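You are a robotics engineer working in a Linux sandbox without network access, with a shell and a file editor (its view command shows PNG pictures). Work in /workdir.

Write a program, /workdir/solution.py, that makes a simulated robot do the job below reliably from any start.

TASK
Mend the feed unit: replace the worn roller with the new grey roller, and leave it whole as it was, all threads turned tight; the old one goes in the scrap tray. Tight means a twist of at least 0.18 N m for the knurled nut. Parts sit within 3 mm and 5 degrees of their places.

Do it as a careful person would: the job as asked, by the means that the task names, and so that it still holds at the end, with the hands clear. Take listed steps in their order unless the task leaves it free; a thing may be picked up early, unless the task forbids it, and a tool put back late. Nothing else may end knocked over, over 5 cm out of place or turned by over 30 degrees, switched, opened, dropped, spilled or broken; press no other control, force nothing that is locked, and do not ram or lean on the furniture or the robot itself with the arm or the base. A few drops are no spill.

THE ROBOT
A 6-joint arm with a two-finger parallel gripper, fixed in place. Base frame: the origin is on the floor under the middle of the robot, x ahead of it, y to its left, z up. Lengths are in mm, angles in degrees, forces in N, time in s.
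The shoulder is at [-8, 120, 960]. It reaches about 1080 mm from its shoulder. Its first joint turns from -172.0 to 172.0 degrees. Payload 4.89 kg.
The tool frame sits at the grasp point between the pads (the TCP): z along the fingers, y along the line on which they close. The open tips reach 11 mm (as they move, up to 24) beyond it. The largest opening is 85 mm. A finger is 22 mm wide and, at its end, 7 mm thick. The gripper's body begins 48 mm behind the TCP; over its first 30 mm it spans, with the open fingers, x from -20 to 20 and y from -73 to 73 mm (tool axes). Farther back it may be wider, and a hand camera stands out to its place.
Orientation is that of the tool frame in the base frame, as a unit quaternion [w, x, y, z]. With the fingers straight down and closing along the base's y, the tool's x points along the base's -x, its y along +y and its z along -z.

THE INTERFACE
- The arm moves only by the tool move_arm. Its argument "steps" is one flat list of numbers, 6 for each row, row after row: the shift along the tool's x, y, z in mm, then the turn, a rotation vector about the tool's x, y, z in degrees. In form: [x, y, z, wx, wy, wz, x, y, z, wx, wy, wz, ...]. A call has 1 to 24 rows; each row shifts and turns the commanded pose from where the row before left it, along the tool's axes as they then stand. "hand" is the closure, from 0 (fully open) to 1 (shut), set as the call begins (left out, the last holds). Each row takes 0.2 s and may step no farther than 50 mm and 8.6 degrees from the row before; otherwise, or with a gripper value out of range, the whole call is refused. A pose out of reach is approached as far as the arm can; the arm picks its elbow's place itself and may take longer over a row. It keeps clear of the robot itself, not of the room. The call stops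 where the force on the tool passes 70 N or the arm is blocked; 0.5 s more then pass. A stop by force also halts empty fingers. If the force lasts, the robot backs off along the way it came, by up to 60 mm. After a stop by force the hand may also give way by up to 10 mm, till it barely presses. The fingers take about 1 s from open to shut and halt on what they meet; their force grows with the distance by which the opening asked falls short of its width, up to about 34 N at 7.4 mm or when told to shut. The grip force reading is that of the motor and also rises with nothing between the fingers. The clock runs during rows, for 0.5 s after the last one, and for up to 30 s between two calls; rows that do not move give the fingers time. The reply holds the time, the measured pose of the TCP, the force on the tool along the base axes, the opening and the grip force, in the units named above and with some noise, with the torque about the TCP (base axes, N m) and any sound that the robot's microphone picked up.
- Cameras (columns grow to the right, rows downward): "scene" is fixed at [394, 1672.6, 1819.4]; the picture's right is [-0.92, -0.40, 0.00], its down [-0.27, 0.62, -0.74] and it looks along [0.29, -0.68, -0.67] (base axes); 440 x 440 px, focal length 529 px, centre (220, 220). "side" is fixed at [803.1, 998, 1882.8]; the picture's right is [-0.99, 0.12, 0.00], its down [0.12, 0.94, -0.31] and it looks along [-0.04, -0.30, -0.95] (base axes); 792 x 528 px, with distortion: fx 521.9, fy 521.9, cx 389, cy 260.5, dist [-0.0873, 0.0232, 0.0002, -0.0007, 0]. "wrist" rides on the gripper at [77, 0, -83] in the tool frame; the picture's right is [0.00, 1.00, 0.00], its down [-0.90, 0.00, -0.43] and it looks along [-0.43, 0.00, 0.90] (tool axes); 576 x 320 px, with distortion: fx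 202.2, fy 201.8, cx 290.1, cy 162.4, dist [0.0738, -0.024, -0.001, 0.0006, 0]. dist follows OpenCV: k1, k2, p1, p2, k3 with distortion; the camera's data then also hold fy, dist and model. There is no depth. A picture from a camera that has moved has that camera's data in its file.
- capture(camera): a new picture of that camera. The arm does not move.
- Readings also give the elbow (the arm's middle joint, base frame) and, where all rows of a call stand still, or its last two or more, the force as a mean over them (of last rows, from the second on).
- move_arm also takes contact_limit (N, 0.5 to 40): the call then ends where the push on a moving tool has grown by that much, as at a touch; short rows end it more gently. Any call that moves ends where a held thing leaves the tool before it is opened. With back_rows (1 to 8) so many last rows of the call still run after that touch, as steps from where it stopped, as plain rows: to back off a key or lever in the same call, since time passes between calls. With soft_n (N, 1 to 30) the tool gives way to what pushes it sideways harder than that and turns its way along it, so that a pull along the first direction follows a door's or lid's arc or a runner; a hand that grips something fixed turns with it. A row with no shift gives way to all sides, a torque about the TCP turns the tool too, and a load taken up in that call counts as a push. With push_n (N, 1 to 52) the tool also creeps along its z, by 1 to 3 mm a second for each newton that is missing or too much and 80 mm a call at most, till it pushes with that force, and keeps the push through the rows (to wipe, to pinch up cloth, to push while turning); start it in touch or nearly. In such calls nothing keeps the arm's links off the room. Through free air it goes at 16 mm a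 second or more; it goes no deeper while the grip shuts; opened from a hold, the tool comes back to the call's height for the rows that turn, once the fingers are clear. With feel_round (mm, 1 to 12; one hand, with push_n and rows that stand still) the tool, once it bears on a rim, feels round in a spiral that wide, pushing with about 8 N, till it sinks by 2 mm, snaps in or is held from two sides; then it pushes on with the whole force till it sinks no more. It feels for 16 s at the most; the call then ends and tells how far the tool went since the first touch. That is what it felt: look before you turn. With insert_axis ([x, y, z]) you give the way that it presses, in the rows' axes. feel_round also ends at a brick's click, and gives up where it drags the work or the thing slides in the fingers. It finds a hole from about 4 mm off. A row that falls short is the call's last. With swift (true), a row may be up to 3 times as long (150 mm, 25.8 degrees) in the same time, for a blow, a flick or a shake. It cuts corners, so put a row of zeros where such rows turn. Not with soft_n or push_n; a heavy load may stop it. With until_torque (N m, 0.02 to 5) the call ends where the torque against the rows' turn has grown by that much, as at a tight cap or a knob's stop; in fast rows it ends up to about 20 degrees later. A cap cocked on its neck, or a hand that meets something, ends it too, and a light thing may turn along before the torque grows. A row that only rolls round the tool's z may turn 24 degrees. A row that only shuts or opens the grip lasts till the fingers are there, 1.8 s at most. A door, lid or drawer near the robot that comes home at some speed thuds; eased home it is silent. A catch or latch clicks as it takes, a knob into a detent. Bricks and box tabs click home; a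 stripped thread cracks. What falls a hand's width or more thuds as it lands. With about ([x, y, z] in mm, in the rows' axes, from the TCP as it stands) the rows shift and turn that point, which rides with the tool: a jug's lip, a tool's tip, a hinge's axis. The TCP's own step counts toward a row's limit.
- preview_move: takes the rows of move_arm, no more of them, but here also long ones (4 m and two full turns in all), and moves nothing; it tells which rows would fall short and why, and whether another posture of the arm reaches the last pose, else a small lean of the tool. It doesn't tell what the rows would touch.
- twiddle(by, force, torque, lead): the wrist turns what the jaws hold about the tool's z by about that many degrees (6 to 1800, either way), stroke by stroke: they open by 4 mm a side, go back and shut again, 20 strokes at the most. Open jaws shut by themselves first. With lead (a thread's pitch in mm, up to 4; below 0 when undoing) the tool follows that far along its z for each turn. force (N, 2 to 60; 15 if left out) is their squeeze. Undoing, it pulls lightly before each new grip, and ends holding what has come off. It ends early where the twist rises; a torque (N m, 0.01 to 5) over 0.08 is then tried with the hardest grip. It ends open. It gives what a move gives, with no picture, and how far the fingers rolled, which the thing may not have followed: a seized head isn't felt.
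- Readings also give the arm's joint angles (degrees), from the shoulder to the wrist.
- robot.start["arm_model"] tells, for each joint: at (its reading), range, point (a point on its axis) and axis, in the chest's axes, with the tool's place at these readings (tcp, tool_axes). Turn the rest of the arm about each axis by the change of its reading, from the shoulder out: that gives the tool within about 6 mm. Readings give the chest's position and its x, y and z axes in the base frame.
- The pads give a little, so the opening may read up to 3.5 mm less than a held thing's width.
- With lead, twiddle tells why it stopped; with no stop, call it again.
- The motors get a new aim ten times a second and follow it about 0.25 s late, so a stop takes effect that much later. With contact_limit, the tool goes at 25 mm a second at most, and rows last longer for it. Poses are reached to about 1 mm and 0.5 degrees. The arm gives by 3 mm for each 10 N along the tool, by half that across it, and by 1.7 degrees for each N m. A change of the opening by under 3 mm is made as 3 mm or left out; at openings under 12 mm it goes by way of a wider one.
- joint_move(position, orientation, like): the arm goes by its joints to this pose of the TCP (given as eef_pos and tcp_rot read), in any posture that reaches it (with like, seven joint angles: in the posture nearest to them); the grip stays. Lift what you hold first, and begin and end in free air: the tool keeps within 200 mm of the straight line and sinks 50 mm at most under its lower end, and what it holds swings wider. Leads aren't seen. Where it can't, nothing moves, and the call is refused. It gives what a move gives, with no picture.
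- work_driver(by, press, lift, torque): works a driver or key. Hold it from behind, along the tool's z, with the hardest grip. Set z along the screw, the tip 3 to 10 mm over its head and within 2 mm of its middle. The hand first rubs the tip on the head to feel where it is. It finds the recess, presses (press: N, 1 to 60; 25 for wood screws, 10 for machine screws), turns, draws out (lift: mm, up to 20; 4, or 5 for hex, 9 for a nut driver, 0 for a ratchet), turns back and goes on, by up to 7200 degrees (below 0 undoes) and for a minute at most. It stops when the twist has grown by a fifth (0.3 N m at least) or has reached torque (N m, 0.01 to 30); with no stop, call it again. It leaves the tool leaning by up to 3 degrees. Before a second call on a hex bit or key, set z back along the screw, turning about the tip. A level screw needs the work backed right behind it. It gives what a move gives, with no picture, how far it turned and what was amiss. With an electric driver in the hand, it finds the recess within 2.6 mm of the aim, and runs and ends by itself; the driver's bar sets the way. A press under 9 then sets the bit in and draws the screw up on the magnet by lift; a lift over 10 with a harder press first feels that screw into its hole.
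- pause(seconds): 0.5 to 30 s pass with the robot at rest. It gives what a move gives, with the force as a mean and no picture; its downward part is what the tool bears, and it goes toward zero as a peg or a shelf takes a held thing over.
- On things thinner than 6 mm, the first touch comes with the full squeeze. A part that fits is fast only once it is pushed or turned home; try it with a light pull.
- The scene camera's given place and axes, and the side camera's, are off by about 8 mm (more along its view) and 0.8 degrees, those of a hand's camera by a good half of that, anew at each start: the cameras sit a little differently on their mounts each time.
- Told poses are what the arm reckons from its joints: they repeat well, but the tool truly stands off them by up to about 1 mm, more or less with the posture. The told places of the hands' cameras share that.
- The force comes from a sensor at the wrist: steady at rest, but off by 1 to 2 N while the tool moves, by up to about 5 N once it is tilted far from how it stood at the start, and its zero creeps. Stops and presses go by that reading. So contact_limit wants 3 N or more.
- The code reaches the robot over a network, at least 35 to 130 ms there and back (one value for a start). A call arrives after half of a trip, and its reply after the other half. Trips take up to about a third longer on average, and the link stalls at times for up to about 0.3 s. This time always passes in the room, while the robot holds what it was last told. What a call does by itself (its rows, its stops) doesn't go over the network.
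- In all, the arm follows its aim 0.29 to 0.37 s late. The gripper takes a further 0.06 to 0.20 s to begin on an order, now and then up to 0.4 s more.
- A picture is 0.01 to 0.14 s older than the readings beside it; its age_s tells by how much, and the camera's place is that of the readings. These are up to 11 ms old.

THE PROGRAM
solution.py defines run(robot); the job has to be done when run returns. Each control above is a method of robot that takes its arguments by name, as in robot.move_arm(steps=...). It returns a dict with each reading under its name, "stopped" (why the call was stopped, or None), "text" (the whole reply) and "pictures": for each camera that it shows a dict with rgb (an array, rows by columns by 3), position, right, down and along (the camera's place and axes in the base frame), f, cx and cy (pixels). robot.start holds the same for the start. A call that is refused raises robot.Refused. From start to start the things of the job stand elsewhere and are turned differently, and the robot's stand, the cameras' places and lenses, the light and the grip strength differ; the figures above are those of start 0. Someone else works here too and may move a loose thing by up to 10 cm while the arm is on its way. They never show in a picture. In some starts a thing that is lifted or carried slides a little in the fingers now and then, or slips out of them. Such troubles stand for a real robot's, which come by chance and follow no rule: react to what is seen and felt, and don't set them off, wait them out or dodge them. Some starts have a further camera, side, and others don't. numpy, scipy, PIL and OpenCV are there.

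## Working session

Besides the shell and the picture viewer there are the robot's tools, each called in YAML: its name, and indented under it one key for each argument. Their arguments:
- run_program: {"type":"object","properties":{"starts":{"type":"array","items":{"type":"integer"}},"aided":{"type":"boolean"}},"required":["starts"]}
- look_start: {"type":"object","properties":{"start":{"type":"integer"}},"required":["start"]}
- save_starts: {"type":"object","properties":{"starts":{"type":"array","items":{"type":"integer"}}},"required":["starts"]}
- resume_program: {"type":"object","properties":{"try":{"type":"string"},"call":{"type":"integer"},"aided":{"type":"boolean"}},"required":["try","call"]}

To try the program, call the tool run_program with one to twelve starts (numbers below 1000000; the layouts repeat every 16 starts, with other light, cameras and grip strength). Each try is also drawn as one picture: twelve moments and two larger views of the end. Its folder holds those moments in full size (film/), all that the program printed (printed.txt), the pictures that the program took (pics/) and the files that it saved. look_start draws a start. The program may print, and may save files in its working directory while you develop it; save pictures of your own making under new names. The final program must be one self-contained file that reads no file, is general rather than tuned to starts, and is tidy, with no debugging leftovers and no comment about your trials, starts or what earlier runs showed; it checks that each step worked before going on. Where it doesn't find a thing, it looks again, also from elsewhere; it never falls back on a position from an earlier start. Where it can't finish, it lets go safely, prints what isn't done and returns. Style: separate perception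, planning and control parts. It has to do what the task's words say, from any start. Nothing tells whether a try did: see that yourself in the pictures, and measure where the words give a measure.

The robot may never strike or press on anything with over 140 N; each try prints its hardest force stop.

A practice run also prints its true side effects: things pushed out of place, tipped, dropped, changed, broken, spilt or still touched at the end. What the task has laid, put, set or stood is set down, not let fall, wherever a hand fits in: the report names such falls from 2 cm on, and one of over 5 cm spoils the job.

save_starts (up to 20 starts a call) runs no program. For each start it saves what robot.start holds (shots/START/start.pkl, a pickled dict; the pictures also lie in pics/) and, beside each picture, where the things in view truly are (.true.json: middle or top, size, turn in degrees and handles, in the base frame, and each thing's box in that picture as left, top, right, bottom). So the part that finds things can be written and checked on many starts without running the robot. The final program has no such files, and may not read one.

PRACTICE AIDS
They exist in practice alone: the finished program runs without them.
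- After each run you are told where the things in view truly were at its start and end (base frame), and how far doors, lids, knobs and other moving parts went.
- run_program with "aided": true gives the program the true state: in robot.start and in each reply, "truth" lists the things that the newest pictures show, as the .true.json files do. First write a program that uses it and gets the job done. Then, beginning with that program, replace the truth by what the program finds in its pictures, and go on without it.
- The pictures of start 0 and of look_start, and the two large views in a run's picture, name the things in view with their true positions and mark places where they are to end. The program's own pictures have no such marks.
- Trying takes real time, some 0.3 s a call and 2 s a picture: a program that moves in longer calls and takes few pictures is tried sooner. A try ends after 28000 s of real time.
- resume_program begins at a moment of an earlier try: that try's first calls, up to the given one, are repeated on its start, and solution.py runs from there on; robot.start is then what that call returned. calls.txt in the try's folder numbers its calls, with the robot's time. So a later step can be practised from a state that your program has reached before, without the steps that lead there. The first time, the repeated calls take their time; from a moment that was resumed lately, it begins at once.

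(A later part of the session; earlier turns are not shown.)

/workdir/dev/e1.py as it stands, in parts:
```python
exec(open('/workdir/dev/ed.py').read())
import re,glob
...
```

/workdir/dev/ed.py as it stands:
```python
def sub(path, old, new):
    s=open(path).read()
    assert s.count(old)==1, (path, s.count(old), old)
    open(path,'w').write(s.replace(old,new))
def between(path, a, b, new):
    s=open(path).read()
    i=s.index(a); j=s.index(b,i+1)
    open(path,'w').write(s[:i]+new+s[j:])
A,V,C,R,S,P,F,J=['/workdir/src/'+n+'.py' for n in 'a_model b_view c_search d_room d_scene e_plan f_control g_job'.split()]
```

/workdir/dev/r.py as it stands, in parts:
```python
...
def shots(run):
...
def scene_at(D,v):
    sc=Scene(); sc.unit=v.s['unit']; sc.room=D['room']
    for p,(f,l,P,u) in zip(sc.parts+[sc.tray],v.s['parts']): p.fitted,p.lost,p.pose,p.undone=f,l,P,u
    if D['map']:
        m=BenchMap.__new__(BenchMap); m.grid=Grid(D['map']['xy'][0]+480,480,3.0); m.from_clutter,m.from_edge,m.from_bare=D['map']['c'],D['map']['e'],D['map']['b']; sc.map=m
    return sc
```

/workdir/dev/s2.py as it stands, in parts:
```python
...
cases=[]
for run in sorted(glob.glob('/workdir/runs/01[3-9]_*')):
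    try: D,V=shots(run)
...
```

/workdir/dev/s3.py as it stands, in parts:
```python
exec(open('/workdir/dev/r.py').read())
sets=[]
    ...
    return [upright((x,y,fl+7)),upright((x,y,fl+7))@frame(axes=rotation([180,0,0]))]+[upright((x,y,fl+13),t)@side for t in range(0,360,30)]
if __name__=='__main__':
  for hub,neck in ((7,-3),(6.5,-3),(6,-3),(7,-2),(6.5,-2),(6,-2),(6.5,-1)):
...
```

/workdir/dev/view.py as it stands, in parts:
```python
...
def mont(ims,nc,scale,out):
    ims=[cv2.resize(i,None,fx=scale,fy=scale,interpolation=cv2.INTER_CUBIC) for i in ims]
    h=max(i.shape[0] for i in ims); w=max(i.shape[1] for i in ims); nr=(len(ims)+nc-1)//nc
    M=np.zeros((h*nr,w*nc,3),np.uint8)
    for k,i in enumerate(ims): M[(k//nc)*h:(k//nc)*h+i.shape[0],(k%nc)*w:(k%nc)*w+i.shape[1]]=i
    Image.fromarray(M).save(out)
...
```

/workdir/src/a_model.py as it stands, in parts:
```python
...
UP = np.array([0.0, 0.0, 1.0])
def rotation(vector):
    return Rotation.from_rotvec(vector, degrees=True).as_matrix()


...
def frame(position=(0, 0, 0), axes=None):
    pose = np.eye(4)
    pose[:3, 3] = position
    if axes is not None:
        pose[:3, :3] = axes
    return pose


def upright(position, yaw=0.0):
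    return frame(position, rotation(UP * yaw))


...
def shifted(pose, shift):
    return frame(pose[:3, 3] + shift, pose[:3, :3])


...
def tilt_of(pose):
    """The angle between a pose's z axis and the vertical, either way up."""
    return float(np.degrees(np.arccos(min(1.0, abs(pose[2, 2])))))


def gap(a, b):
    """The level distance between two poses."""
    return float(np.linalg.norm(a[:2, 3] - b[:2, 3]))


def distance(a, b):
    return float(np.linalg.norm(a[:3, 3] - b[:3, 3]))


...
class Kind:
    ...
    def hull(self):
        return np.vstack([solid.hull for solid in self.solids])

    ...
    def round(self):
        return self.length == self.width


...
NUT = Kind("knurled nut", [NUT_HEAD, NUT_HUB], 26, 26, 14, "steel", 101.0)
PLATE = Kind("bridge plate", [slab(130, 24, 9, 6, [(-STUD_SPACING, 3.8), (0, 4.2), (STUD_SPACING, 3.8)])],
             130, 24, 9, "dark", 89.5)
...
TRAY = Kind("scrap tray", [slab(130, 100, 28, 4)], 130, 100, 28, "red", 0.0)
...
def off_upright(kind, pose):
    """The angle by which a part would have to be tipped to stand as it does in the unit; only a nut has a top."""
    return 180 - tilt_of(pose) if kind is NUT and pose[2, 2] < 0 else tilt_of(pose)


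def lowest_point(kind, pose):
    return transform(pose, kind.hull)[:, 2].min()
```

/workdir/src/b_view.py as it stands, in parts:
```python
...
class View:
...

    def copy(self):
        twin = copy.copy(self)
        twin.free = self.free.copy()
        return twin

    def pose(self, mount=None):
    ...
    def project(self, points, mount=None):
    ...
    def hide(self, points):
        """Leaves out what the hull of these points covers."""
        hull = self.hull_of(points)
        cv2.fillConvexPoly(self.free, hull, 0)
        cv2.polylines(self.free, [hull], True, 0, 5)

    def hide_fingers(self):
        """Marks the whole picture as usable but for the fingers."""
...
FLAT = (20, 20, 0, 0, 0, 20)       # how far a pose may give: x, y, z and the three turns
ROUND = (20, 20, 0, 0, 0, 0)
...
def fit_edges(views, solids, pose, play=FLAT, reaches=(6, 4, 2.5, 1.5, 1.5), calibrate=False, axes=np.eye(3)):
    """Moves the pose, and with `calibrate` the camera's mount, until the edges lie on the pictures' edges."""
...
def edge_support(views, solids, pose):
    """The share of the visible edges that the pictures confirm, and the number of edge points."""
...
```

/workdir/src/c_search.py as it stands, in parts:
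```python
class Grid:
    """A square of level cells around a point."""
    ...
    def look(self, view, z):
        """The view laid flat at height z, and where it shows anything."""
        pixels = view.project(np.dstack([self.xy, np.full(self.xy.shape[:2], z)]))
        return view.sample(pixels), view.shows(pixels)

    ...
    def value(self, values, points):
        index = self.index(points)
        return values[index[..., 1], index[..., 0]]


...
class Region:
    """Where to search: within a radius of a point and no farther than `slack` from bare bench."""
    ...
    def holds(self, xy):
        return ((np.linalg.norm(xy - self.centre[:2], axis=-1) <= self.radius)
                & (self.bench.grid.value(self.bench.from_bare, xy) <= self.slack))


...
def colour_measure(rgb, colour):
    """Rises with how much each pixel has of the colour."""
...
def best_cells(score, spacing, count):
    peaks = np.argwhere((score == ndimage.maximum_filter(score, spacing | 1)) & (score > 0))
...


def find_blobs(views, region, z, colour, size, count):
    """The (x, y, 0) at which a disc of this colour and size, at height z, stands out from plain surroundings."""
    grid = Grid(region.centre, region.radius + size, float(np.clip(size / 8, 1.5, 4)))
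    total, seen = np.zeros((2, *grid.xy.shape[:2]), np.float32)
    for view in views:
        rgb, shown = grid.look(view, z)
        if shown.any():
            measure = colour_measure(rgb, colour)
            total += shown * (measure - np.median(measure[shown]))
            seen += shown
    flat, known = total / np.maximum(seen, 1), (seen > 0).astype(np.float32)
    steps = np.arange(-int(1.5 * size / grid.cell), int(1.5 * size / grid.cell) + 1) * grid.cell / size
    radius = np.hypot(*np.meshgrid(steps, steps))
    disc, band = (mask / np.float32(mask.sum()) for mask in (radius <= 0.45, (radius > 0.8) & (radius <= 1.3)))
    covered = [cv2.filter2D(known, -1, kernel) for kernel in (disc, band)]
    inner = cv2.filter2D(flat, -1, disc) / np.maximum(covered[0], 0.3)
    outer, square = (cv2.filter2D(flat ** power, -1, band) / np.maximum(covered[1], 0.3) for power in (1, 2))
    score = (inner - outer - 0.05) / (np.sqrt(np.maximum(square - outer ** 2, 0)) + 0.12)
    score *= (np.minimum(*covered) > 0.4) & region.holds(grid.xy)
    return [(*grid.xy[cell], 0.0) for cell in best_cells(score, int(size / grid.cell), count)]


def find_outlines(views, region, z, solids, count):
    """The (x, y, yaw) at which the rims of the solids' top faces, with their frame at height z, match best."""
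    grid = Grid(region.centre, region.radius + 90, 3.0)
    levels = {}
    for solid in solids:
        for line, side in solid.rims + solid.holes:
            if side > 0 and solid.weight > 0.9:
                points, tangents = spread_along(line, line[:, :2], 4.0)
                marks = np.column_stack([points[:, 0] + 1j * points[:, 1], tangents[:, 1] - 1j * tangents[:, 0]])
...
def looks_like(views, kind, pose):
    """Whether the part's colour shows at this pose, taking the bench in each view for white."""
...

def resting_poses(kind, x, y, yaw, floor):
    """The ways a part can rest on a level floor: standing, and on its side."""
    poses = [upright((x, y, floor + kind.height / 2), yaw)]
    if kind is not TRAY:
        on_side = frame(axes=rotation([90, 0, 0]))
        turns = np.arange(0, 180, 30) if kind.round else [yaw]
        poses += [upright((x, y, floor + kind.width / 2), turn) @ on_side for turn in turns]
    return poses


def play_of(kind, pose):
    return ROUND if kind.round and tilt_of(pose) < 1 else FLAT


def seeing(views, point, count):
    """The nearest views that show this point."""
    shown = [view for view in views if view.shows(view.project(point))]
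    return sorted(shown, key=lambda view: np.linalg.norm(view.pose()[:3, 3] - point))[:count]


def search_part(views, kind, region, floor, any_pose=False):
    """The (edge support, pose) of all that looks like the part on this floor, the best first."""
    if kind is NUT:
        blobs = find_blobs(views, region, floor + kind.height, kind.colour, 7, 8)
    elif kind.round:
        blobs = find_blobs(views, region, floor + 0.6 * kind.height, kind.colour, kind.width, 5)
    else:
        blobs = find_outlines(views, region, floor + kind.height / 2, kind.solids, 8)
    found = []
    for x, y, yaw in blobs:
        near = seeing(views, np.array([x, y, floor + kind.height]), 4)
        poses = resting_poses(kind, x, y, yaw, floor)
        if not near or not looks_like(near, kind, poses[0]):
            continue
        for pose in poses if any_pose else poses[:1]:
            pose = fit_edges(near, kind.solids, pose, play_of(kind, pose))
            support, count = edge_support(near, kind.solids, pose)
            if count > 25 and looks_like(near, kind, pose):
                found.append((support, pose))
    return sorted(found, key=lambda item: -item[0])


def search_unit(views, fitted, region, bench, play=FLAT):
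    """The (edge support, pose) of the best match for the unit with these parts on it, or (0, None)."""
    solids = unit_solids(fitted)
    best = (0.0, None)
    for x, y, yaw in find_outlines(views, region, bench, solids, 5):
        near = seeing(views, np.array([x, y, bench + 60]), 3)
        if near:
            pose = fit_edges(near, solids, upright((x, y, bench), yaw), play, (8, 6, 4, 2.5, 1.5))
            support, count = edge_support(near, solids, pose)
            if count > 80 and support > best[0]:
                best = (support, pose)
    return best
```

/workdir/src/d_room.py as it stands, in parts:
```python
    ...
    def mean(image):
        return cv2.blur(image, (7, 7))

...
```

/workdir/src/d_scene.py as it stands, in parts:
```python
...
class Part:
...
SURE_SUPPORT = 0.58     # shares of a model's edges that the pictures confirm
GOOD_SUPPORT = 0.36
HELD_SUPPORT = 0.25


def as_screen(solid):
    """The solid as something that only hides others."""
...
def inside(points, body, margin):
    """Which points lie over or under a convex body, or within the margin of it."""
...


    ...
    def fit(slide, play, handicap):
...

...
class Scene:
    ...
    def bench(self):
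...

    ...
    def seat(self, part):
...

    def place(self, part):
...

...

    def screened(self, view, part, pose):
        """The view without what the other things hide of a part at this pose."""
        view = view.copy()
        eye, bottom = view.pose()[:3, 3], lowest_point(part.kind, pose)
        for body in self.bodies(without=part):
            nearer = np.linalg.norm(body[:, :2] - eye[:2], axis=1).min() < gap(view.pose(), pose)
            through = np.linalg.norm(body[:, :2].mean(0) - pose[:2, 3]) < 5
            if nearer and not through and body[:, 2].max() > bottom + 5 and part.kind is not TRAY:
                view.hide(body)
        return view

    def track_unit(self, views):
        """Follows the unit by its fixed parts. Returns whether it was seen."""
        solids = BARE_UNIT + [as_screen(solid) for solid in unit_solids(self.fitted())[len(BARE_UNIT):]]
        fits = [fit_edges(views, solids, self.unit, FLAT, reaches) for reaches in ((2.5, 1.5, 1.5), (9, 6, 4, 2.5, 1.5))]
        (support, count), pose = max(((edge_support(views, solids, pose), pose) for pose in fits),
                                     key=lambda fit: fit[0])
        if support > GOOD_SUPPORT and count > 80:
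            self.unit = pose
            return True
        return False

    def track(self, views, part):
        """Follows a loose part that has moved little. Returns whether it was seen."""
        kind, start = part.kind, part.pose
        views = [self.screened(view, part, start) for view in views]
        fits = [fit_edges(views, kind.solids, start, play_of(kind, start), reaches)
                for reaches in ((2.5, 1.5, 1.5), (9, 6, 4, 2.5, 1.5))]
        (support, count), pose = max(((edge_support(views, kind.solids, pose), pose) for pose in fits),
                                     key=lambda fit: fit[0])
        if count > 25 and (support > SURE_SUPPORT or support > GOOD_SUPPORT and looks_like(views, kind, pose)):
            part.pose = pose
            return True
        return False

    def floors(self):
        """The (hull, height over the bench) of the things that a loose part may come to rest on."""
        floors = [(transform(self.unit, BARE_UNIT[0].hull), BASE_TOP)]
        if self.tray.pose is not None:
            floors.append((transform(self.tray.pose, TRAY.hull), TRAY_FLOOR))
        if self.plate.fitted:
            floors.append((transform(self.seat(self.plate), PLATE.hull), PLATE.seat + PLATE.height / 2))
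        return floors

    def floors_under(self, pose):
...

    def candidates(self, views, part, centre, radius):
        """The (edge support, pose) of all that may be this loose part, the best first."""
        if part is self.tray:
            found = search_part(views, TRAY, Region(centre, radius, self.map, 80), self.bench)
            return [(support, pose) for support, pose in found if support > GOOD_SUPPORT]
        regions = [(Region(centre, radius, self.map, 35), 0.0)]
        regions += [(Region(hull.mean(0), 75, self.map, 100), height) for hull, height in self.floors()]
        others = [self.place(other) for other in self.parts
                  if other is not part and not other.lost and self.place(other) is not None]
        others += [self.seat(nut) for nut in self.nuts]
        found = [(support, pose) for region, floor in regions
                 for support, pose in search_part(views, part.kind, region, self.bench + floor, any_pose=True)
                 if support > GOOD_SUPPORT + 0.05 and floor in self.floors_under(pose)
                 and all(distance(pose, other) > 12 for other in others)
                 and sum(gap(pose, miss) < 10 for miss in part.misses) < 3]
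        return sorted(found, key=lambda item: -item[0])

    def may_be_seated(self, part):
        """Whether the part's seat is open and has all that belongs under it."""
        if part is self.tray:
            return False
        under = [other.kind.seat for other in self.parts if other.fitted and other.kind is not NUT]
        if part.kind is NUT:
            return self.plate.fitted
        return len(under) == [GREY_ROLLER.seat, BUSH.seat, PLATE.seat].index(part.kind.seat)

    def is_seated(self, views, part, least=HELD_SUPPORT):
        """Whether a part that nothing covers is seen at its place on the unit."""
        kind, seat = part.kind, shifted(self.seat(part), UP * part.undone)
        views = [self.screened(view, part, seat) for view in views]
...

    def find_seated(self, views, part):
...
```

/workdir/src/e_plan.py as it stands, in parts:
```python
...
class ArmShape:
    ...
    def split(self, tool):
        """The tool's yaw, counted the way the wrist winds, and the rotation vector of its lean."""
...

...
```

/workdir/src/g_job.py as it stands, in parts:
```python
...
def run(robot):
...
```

```bash
cd /workdir; cat > dev/e2.py <<'E'
exec(open('/workdir/dev/ed.py').read())
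between(C,'def find_blobs','def find_outlines','''def find_blobs(views, region, z, colour, size, crowding, count):
    """The (x, y, 0) at which a disc of this colour and size, at height z, stands out from its surroundings.

    Of the eight sectors round the disc, as many as `crowding` may be taken by other things.
    """
    grid = Grid(region.centre, region.radius + size, float(np.clip(size / 8, 1.5, 4)))
    bare = region.bench.grid.value(region.bench.from_bare, grid.xy) == 0
    total, seen = np.zeros((2, *bare.shape), np.float32)
    for view in views:
        rgb, shown = grid.look(view, z)
        if shown.any():
            measure = colour_measure(rgb, colour)
            measure -= np.median(measure[shown & bare if (shown & bare).any() else shown])
            total += shown * (np.abs(measure) if colour == "steel" else measure)
            seen += shown
    steps = np.arange(-int(1.5 * size / grid.cell), int(1.5 * size / grid.cell) + 1) * grid.cell / size
    offsets = steps + 1j * steps[:, None]
    band, sector = (abs(offsets) > 0.8) & (abs(offsets) <= 1.3), np.angle(offsets, deg=True) // 45 % 8
    disc, *sectors = (cv2.filter2D(total / np.maximum(seen, 1), -1, mask / np.float32(mask.sum()))
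                      for mask in [abs(offsets) <= 0.45] + [band & (sector == index) for index in range(8)])
    score = (disc - np.sort(sectors, 0)[7 - crowding] - 0.05) * (seen > 0) * region.holds(grid.xy)
    return [(*grid.xy[cell], 0.0) for cell in best_cells(score, int(size / grid.cell), count)]


''')
between(C,'def resting_poses','def seeing','''def resting_poses(kind, x, y, yaw, floor):
    """The ways a part can rest on a level floor: standing, on its head, and on its side."""
    standing = upright((x, y, floor + kind.height / 2), yaw)
    turns = {NUT: range(0, 360, 30), PLATE: [yaw], TRAY: []}.get(kind, range(0, 180, 30))
    lying = [upright((x, y, floor + kind.width / 2), turn) @ frame(axes=rotation([90, 0, 0])) for turn in turns]
    return [standing] + [standing @ frame(axes=rotation([180, 0, 0]))] * (kind is NUT) + lying


def play_of(kind, pose):
    return ROUND if kind.round and tilt_of(pose) < 1 else FLAT


''')
between(C,'def search_part','def search_unit','''def best_fit(views, kind, starts, play=None, reaches=(6, 4, 2.5, 1.5, 1.5)):
    """The (edge support, pose) of the best fit of the part from any of these poses."""
    fits = []
    for start in starts:
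        pose = fit_edges(views, kind.solids, start, play or play_of(kind, start), reaches)
        support, count = edge_support(views, kind.solids, pose)
        fits.append((support * (count > 25), pose))
    return max(fits, key=lambda fit: fit[0])


def search_part(views, kind, region, floor, screen):
    """The (edge support, pose) of all that looks like the part on this floor.

    `screen` gives a view without what hides the part at a pose.
    """
    if kind.round:
        places = find_blobs(views, region, floor + kind.height, "dark", 7.5, 0, 5)
        places += find_blobs(views, region, floor + 0.6 * kind.height, kind.colour, kind.width, 3, 7)
    else:
        places = find_outlines(views, region, floor + kind.height / 2, kind.solids, 8)
    found = []
    for x, y, yaw in places:
        poses = resting_poses(kind, x, y, yaw, floor)
        near = seeing([screen(view, poses[0]) for view in seeing(views, poses[0][:3, 3], 8)], poses[0][:3, 3], 4)
        if near and looks_like(near, kind, poses[0]):
            support, pose = best_fit(near, kind, poses)
            if looks_like(near, kind, pose):
                found.append((support, pose))
    return found


''')
between(S,'    def candidates','    def may_be_seated','''    def candidates(self, views, part, centre, radius):
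        """The (edge support, pose) of all that may be this loose part, the likeliest first."""
        def screen(view, pose):
            return self.screened(view, part, pose)

        def doubt(item):
            return 0.003 * self.map.grid.value(self.map.from_bare, item[1][:3, 3]) - item[0]

        if part is self.tray:
            return sorted(search_part(views, TRAY, Region(centre, radius, self.map, 80), self.bench, screen), key=doubt)
        regions = [(Region(centre, radius, self.map, 35), 0.0)]
        regions += [(Region(hull.mean(0), 75, self.map, 100), height) for hull, height in self.floors()]
        others = [self.place(other) for other in self.parts
                  if other is not part and not other.lost and self.place(other) is not None]
        others += [self.seat(nut) for nut in self.nuts]
        return sorted([(support, pose) for region, floor in regions
                       for support, pose in search_part(views, part.kind, region, self.bench + floor, screen)
                       if floor in self.floors_under(pose) and all(distance(pose, other) > 12 for other in others)
                       and sum(gap(pose, miss) < 10 for miss in part.misses) < 3], key=doubt)

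''')
E
python dev/e2.py; cat > dev/s4.py <<'E'
exec(open('/workdir/dev/r.py').read())
import multiprocessing as mp
def cases(run):
    D,V=shots(run); L=list(V.values()); groups=[]; cur=[]
    for v in L:
        if v.tag.startswith('search') or v.tag.startswith('inspect'): cur.append(v)
        elif cur: groups.append(cur); cur=[]
    if cur: groups.append(cur)
    return D,L,groups
def test(run):
    out=[]
    try: D,L,groups=cases(run)
    except Exception: return out
    done=set()
    def one(views,sc,i,centre,radius,label):
        part=(sc.parts+[sc.tray])[i]
        T={(t['name'],tuple(t['centre'])):t for v in views for t in (v.truth or []) if t['name']==part.kind.name}
        others=[sc.place(o) for o in sc.parts if o is not part and not o.lost and sc.place(o) is not None]
        T=[t for t in T.values() if all(np.linalg.norm(o[:3,3]-t['centre'])>8 for o in others)]
        if not T: return
        t=T[0]; p=np.array(t['centre'])
        if (i,tuple(p)) in done and not part.lost: return
        if np.linalg.norm(p[:2]-centre[:2])>radius or not seeing(views,p,1): return
        done.add((i,tuple(p))); was=part.lost; part.lost=True; t0=time.time()
        c=sc.candidates(views,part,centre,radius); part.lost=was
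        true=[(k,s,P) for k,(s,P) in enumerate(c) if np.linalg.norm(P[:3,3]-p)<8]; false=[(s,P) for s,P in c if np.linalg.norm(P[:3,3]-p)>=20]
        a='MISS' if not true else '%s rank %d sup %.2f err %.1f up %.0f'%('ok ' if true[0][0]==0 else 'LOW',true[0][0],true[0][1],np.linalg.norm(true[0][2][:3,3]-p),off_upright(part.kind,true[0][2]))
        out.append('%s %s %-7s %s tilt %s seen %d: %s | false %s %.0fs'%(run.split('/')[-1][1:].replace('start',''),label,part.kind.name[:7],p.astype(int),t['tilt'],len(seeing(views,p,99)),a,' '.join('%.2f@%d'%(s,sc.map.grid.value(sc.map.from_bare,P[:3,3])) for s,P in false[:2]),time.time()-t0))
    sv=[v for v in L if v.tag.startswith('survey')][:16]; nxt=[v for v in L if not v.tag.startswith('survey')]
    if nxt and 'survey' in sys.argv:
        sc=scene_at(D,nxt[0])
        for v in sv: v.mount=nxt[0].mount; v.hide_fingers()
        sc.grey.pose=None; one(sv,sc,6,sc.unit[:3,3],450,'survey'); one(sv,sc,1,sc.unit[:3,3],450,'survey')
    if 'search' in sys.argv:
      for g in groups:
        sc=scene_at(D,g[0]); views=g[:3]; centre=views[0].tool[:3,3]
        for i,part in enumerate(sc.parts):
            if not part.fitted: one(views,sc,i,centre,250,str(g[0].n))
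    return out
if __name__=='__main__':
    with mp.Pool(2) as pool:
        R=sum(pool.map(test,sorted(glob.glob('/workdir/runs/01[3-9]_*')),1),[])
    open('/workdir/dev/s4.txt','w').write('\n'.join(R)+'\n')
    good=[r for r in R if ': ok' in r and float(r.split('sup ')[1][:4])>0.55]
    print(len(good),'plain of',len(R)); print('\n'.join(r for r in R if r not in good))
    print('highest false',sorted([r.split('false ')[1].split()[0] for r in R if '@' in r])[-12:])
E
OMP_NUM_THREADS=1 timeout 570 python dev/s4.py search
```

```text
52 plain of 73
13_16 361 knurled [640 620 787] tilt 0 seen 3: ok  rank 0 sup 0.53 err 1.7 up 0 | false 0.43@8 0.39@12 5s
13_21 250 knurled [475 626 787] tilt 0 seen 3: MISS | false 0.27@6 0.22@34 5s
15_23 361 knurled [ 866 -240  881] tilt 0 seen 3: MISS | false 0.30@15 0.29@13 9s
16_34 342 knurled [635 446 793] tilt 90 seen 3: ok  rank 0 sup 0.48 err 0.6 up 90 | false 0.30@30 0.18@42 9s
16_35 188 knurled [681 510 787] tilt 0 seen 3: ok  rank 0 sup 0.55 err 0.6 up 0 | false 0.37@0 0.37@0 5s
16_35 188 knurled [455 509 787] tilt 0 seen 2: MISS | false 0.37@0 0.37@0 5s
16_35 257 worn ro [739 249 804] tilt 0 seen 2: ok  rank 0 sup 0.52 err 1.5 up 0 | false 0.23@27 0.11@0 1s
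16_35 455 knurled [486 531 787] tilt 0 seen 3: ok  rank 0 sup 0.50 err 0.4 up 0 | false 0.38@15 0.31@33 9s
16_41 177 knurled [724 521 887] tilt 0 seen 3: MISS | false 0.64@0 0.26@12 10s
16_41 177 knurled [724 521 887] tilt 0 seen 3: MISS | false 0.26@12 0.31@33 10s
16_41 204 knurled [576 449 793] tilt 90 seen 3: MISS | false 0.63@0 0.35@34 8s
16_41 204 knurled [576 449 793] tilt 90 seen 3: MISS | false 0.35@34 0.31@27 8s
16_42 183 knurled [631 476 787] tilt 0 seen 3: LOW rank 1 sup 0.57 err 2.0 up 0 | false 0.62@0 0.36@12 9s
16_42 214 brass b [635 582 858] tilt 0 seen 3: MISS | false 0.25@29 0.22@21 1s
16_44 185 knurled [520 564 787] tilt 0 seen 3: ok  rank 0 sup 0.54 err 1.4 up 0 | false 0.47@0 0.47@0 6s
16_47 109 knurled [529 432 787] tilt 180 seen 3: ok  rank 0 sup 0.52 err 1.3 up 0 | false 0.22@27 0.18@18 8s
16_47 201 knurled [502 508 787] tilt 0 seen 3: ok  rank 0 sup 0.51 err 0.7 up 0 | false 0.46@0 0.45@0 6s
16_47 295 worn ro [770 272 804] tilt 0 seen 1: ok  rank 0 sup 0.54 err 0.8 up 0 | false 0.10@3 0.18@39 1s
16_47 333 knurled [514 412 787] tilt 180 seen 3: ok  rank 0 sup 0.50 err 1.1 up 180 | false 0.37@16 0.12@8 7s
16_47 354 knurled [514 412 787] tilt 180 seen 3: ok  rank 0 sup 0.51 err 1.3 up 0 | false 0.35@32 0.26@12 8s
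16_47 381 knurled [629 448 809] tilt 0 seen 3: MISS | false 0.42@15 0.28@18 9s
highest false ['0.46@0', '0.46@0', '0.47@0', '0.47@0', '0.49@0', '0.49@0', '0.49@0', '0.56@0', '0.58@0', '0.62@0', '0.63@0', '0.64@0']
```

```bash
cd /workdir; cat > dev/s5.py <<'E'
exec(open('/workdir/dev/r.py').read())
ims=[]
for run,n,p,fl in (('013_start21',250,(475,626,787),0),('016_start35',188,(455,509,787),0),('016_start41',204,(576,449,793),0),('016_start47',381,(629,448,809),22),('016_start44',185,None,0),('016_start47',201,None,0),('016_start42',183,None,0)):
    D,V=shots(run); views=[v for v in V.values() if v.n>=n][:3]; sc=scene_at(D,views[0]); 
    part=[q for q in sc.nuts if q.lost] or [q for q in sc.nuts if not q.fitted]; part=part[0]
    centre=views[0].tool[:3,3]
    if p is None:
        part.lost=True; c=sc.candidates(views,part,centre,250); print(run,[(round(s,2),P[:3,3].round(),round(off_upright(NUT,P))) for s,P in c[:4]],{tuple(t['centre']) for v in views for t in v.truth if t['name']=='knurled nut'}, [q.pose is not None and q.pose[:3,3].round() for q in sc.nuts]); p=c[1][1][:3,3]
    else:
        p=np.array(p,float); region=Region(centre,250,sc.map,35) if not fl else Region(sc.unit[:3,3],75,sc.map,100); floor=sc.bench+fl
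        a=find_blobs(views,region,floor+14,'dark',7.5,0,30); b=find_blobs(views,region,floor+8.4,'steel',26,3,30)
        print(run,'from_bare',sc.map.grid.value(sc.map.from_bare,p),[[(i,round(np.hypot(x-p[0],y-p[1]),1)) for i,(x,y,_) in enumerate(L) if np.hypot(x-p[0],y-p[1])<14] for L in (a,b)])
        poses=resting_poses(NUT,p[0],p[1],0,floor); near=seeing([sc.screened(v,part,poses[0]) for v in views],p,4); print('  near',len(near),near and looks_like(near,NUT,poses[0]),near and round(best_fit(near,NUT,poses)[0],2))
    for v in views:
        c=v.project(p); half=40; s=100/half; ims.append(cv2.warpAffine(v.rgb,np.array([[s,0,s*(half-c[0])],[0,s,s*(half-c[1])]]),(200,200),flags=cv2.INTER_CUBIC))
mont(ims,6,1,'dev/v.png')
E
python dev/s5.py
```

```text
013_start21 from_bare 0.0 [[(5, np.float64(1.8))], [(15, np.float64(5.7))]]
  near 3 True 0.73
016_start35 from_bare 0.0 [[(6, np.float64(0.5))], [(11, np.float64(7.4))]]
  near 2 True 0.65
016_start41 from_bare 0.0 [[(5, np.float64(10.2))], [(12, np.float64(1.6))]]
  near 3 True 0.38
016_start47 from_bare 21.633308 [[], []]
  near 1 True 0.55
016_start44 [(np.float64(0.58), array([580., 515., 787.]), 0), (np.float64(0.47), array([704., 406., 787.]), 0), (np.float64(0.47), array([704., 406., 787.]), 0), (np.float64(0.44), array([650., 494., 787.]), 0)] {(520.0, 564.0, 787.0), (580.0, 516.0, 787.0)} [array([580., 516., 787.]), array([520., 563., 787.])]
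016_start47 [(np.float64(0.53), array([529., 432., 786.]), 180), (np.float64(0.46), array([586., 454., 786.]), 0), (np.float64(0.45), array([586., 454., 786.]), 0), (np.float64(0.4), array([645., 369., 786.]), 0)] {(529.0, 432.0, 787.0), (502.0, 508.0, 787.0)} [array([529., 433., 786.]), array([501., 508., 786.])]
016_start42 [(np.float64(0.57), array([630., 475., 786.]), 0), (np.float64(0.36), array([686., 554., 814.]), 90), (np.float64(0.32), array([637., 526., 792.]), 90), (np.float64(0.19), array([639., 566., 886.]), 90)] {(726.0, 412.0, 787.0), (631.0, 476.0, 787.0)} [array([724., 412., 786.]), array([635., 461., 807.])]
```

View /workdir/dev/v.png

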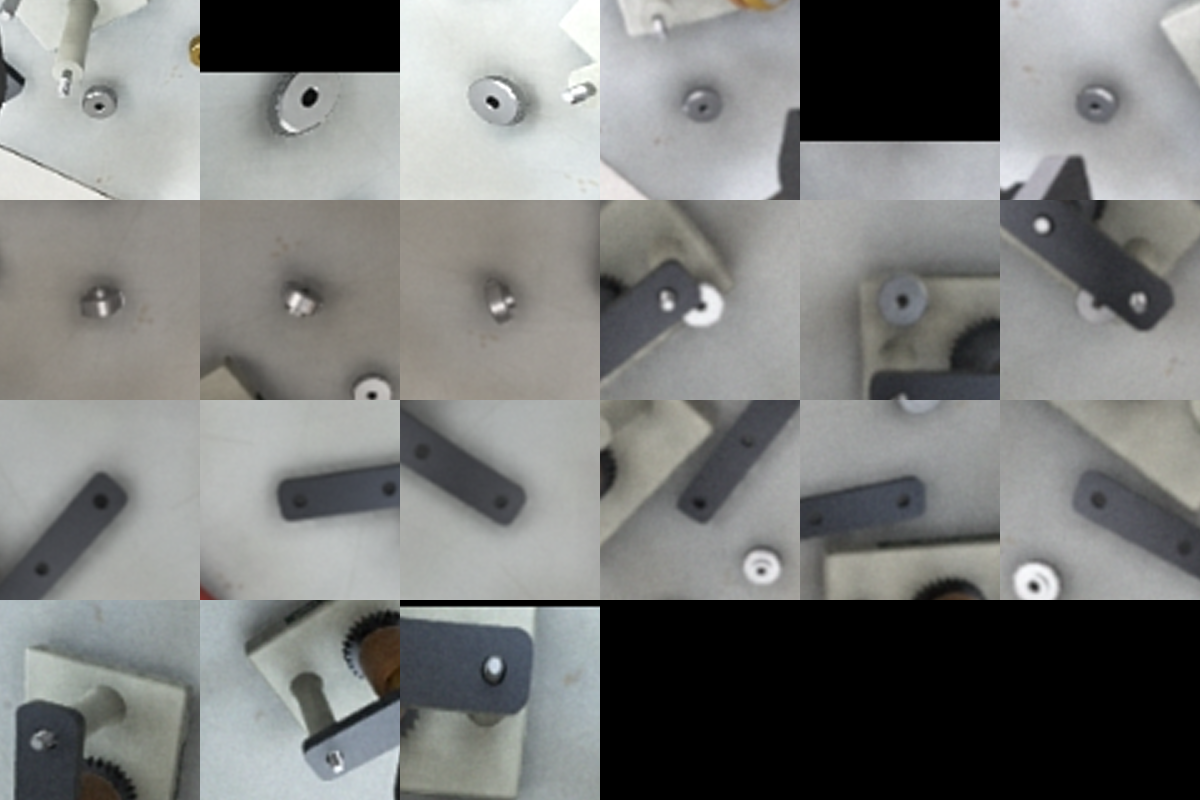

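```bash
cd /workdir; cat > dev/e3.py <<'E'
exec(open('/workdir/dev/ed.py').read())
sub(V,'''    def copy(self):
        twin = copy.copy(self)
        twin.free = self.free.copy()
        return twin
''','''    def without(self, bodies):
        """A copy that leaves out what these convex bodies cover."""
        twin = copy.copy(self)
        twin.free = self.free.copy()
        for body in bodies:
            twin.hide(body)
        return twin
''')
sub(C,'''    bare = region.bench.grid.value(region.bench.from_bare, grid.xy) == 0
''','''    from_bare = region.bench.grid.value(region.bench.from_bare, grid.xy)
    bare = from_bare == 0
''')
sub(C,'''    score = (disc - np.sort(sectors, 0)[7 - crowding] - 0.05) * (seen > 0) * region.holds(grid.xy)
''','''    score = (disc - np.sort(sectors, 0)[7 - crowding] - 0.05) * (seen > 0) * region.holds(grid.xy)
    score /= 1 + 3 * from_bare / region.slack
''')
between(C,'def search_part','def search_unit','''def likely_places(views, kind, region, floor):
    """The (x, y, yaw) at which the part may rest on this floor, going by its outline, its bore or its colour."""
    if not kind.round:
        return find_outlines(views, region, floor + kind.height / 2, kind.solids, 8)
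    return (find_blobs(views, region, floor + kind.height, "dark", 7.5, 0, 8)
            + find_blobs(views, region, floor + 0.6 * kind.height, kind.colour, kind.width, 3, 10))


''')
between(S,'    def screened','    def track_unit','''    def screened(self, views, part, pose):
        """The views without what the other things hide of a part at this pose."""
        bodies = [body for body in self.bodies(without=part)
                  if body[:, 2].max() > lowest_point(part.kind, pose) + 5 and part.kind is not TRAY
                  and np.linalg.norm(body[:, :2].mean(0) - pose[:2, 3]) > 5]
        return [view.without(body for body in bodies
                             if np.linalg.norm(body[:, :2] - view.pose()[:2, 3], axis=1).min() < gap(view.pose(), pose))
                for view in views]

''')
between(S,'    def track(self','    def floors','''    def track(self, views, part):
        """Follows a loose part that has moved little. Returns whether it was seen."""
        views = self.screened(views, part, part.pose)
        support, pose = max((best_fit(views, part.kind, [part.pose], reaches=reaches) for reaches in (NEAR, FAR)),
                            key=lambda fit: fit[0])
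        if support > SURE_SUPPORT or support > FAIR_SUPPORT and looks_like(views, part.kind, pose):
            part.pose = pose
            return True
        return False

''')
sub(S,'''for reaches in ((2.5, 1.5, 1.5), (9, 6, 4, 2.5, 1.5))]
        (support, count), pose''','''for reaches in (NEAR, FAR)]
        (support, count), pose''')
sub(S,'''GOOD_SUPPORT = 0.36
HELD_SUPPORT = 0.25
''','''GOOD_SUPPORT = 0.36
FAIR_SUPPORT = 0.30
HELD_SUPPORT = 0.25
NEAR, FAR = (2.5, 1.5, 1.5), (9, 6, 4, 2.5, 1.5)      # how many pixels off an edge is sought, round by round
''')
between(S,'    def candidates','    def may_be_seated','''    def is_taken(self, point, part):
        """Whether something other than the part is known to be at this point."""
        return any(inside(point[None], body, 3)[0] and body[:, 2].min() - 3 < point[2] < body[:, 2].max() + 3
                   for body in self.bodies(without=part))

    def match(self, views, part, place, floor):
        """The (edge support, pose) of the best way for the part to rest at about this (x, y, yaw)."""
        poses = resting_poses(part.kind, *place, self.bench + floor)
        middle = poses[0][:3, 3]
        near = seeing(self.screened(seeing(views, middle, 8), part, poses[0]), middle, 4)
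        if not near or not looks_like(near, part.kind, poses[0]):
            return 0.0, poses[0]
        support, pose = best_fit(near, part.kind, poses)
        possible = part is self.tray or floor in self.floors_under(pose) and not self.is_taken(pose[:3, 3], part)
        return support * (possible and looks_like(near, part.kind, pose)), pose

    def candidates(self, views, part, centre, radius):
        """The (edge support, pose) of all that may be this loose part, the likeliest first."""
        regions = [(Region(centre, radius, self.map, 80 if part is self.tray else 35), 0.0)]
        if part is not self.tray:
            regions += [(Region(hull.mean(0), 75, self.map, 200), height) for hull, height in self.floors()]
        found = []
        for region, floor in regions:
            others = [body for body in self.bodies(without=part) if body[:, 2].max() > self.bench + floor + 3]
            for place in likely_places([view.without(others) for view in views], part.kind, region, self.bench + floor):
                support, pose = self.match(views, part, place, floor)
                if support > FAIR_SUPPORT and sum(gap(pose, miss) < 10 for miss in part.misses) < 3:
                    found.append((support - 0.1 * self.map.grid.value(self.map.from_bare, pose[:3, 3]) / region.slack,
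                                  pose))
        return sorted(found, key=lambda item: -item[0])

''')
sub(S,'''        views = [self.screened(view, part, seat) for view in views]
        pose = fit_edges(views, kind.solids, seat, play_of(kind, seat), (3, 2, 1.5))
        return edge_support(views, kind.solids, pose)[0] > least and gap(pose, seat) < 2.5
''','''        support, pose = best_fit(self.screened(views, part, seat), part.kind, [seat], reaches=(3, 2, 1.5))
        return support > least and gap(pose, seat) < 2.5
''')
sub(S,'''        kind, seat = part.kind, shifted(self.seat(part), UP * part.undone)
''','''        seat = shifted(self.seat(part), UP * part.undone)
''')
sub(C,'''np.zeros((2, *bare.shape), np.float32)''','''np.zeros((2, *bare.shape), np.float32)''')
E
python dev/e3.py; sed -i 's/others=\[sc.place(o) for o in sc.parts if o is not part and not o.lost and sc.place(o) is not None\]/others=[sc.place(o) for o in sc.parts if o is not part and sc.place(o) is not None]/' dev/s4.py
OMP_NUM_THREADS=1 timeout 570 python dev/s4.py search
```

```text
54 plain of 73
13_16 361 knurled [640 620 787] tilt 0 seen 3: ok  rank 0 sup 0.53 err 1.7 up 0 | false 0.41@8 0.35@12 10s
15_23 361 knurled [ 866 -240  881] tilt 0 seen 3: MISS | false 0.27@10 0.26@32 18s
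16_34 342 knurled [635 446 793] tilt 90 seen 3: ok  rank 0 sup 0.48 err 0.6 up 90 | false  19s
16_35 188 knurled [681 510 787] tilt 0 seen 3: ok  rank 0 sup 0.55 err 0.6 up 0 | false 0.37@0 0.37@0 10s
16_35 257 worn ro [739 249 804] tilt 0 seen 2: ok  rank 0 sup 0.49 err 1.5 up 0 | false  2s
16_35 455 knurled [486 531 787] tilt 0 seen 3: ok  rank 0 sup 0.50 err 0.4 up 0 | false 0.33@15 14s
16_41 177 knurled [724 521 887] tilt 0 seen 3: MISS | false 0.64@0 0.64@0 18s
16_41 177 knurled [724 521 887] tilt 0 seen 3: MISS | false  18s
16_41 204 knurled [576 449 793] tilt 90 seen 3: LOW rank 1 sup 0.39 err 0.6 up 90 | false 0.63@0 17s
16_41 204 knurled [576 449 793] tilt 90 seen 3: ok  rank 0 sup 0.39 err 0.6 up 90 | false  17s
16_42 183 knurled [631 476 787] tilt 0 seen 3: LOW rank 1 sup 0.57 err 2.0 up 0 | false 0.62@0 17s
16_42 214 brass b [635 582 858] tilt 0 seen 3: MISS | false  0s
16_44 185 knurled [520 564 787] tilt 0 seen 3: ok  rank 0 sup 0.54 err 1.4 up 0 | false 0.47@0 0.47@0 13s
16_47 109 knurled [529 432 787] tilt 180 seen 3: ok  rank 0 sup 0.52 err 1.3 up 0 | false  17s
16_47 201 knurled [502 508 787] tilt 0 seen 3: ok  rank 0 sup 0.52 err 0.7 up 0 | false 0.45@0 0.45@0 13s
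16_47 295 worn ro [770 272 804] tilt 0 seen 1: ok  rank 0 sup 0.51 err 0.8 up 0 | false  2s
16_47 333 knurled [514 412 787] tilt 180 seen 3: ok  rank 0 sup 0.52 err 1.1 up 0 | false 0.30@48 13s
16_47 354 knurled [514 412 787] tilt 180 seen 3: ok  rank 0 sup 0.51 err 1.3 up 0 | false  15s
16_47 381 knurled [629 448 809] tilt 0 seen 3: ok  rank 0 sup 0.54 err 1.8 up 0 | false 0.40@15 0.30@29 15s
highest false ['0.45@0', '0.46@0', '0.47@0', '0.47@0', '0.49@0', '0.49@0', '0.49@0', '0.56@0', '0.58@0', '0.62@0', '0.63@0', '0.64@0']
```

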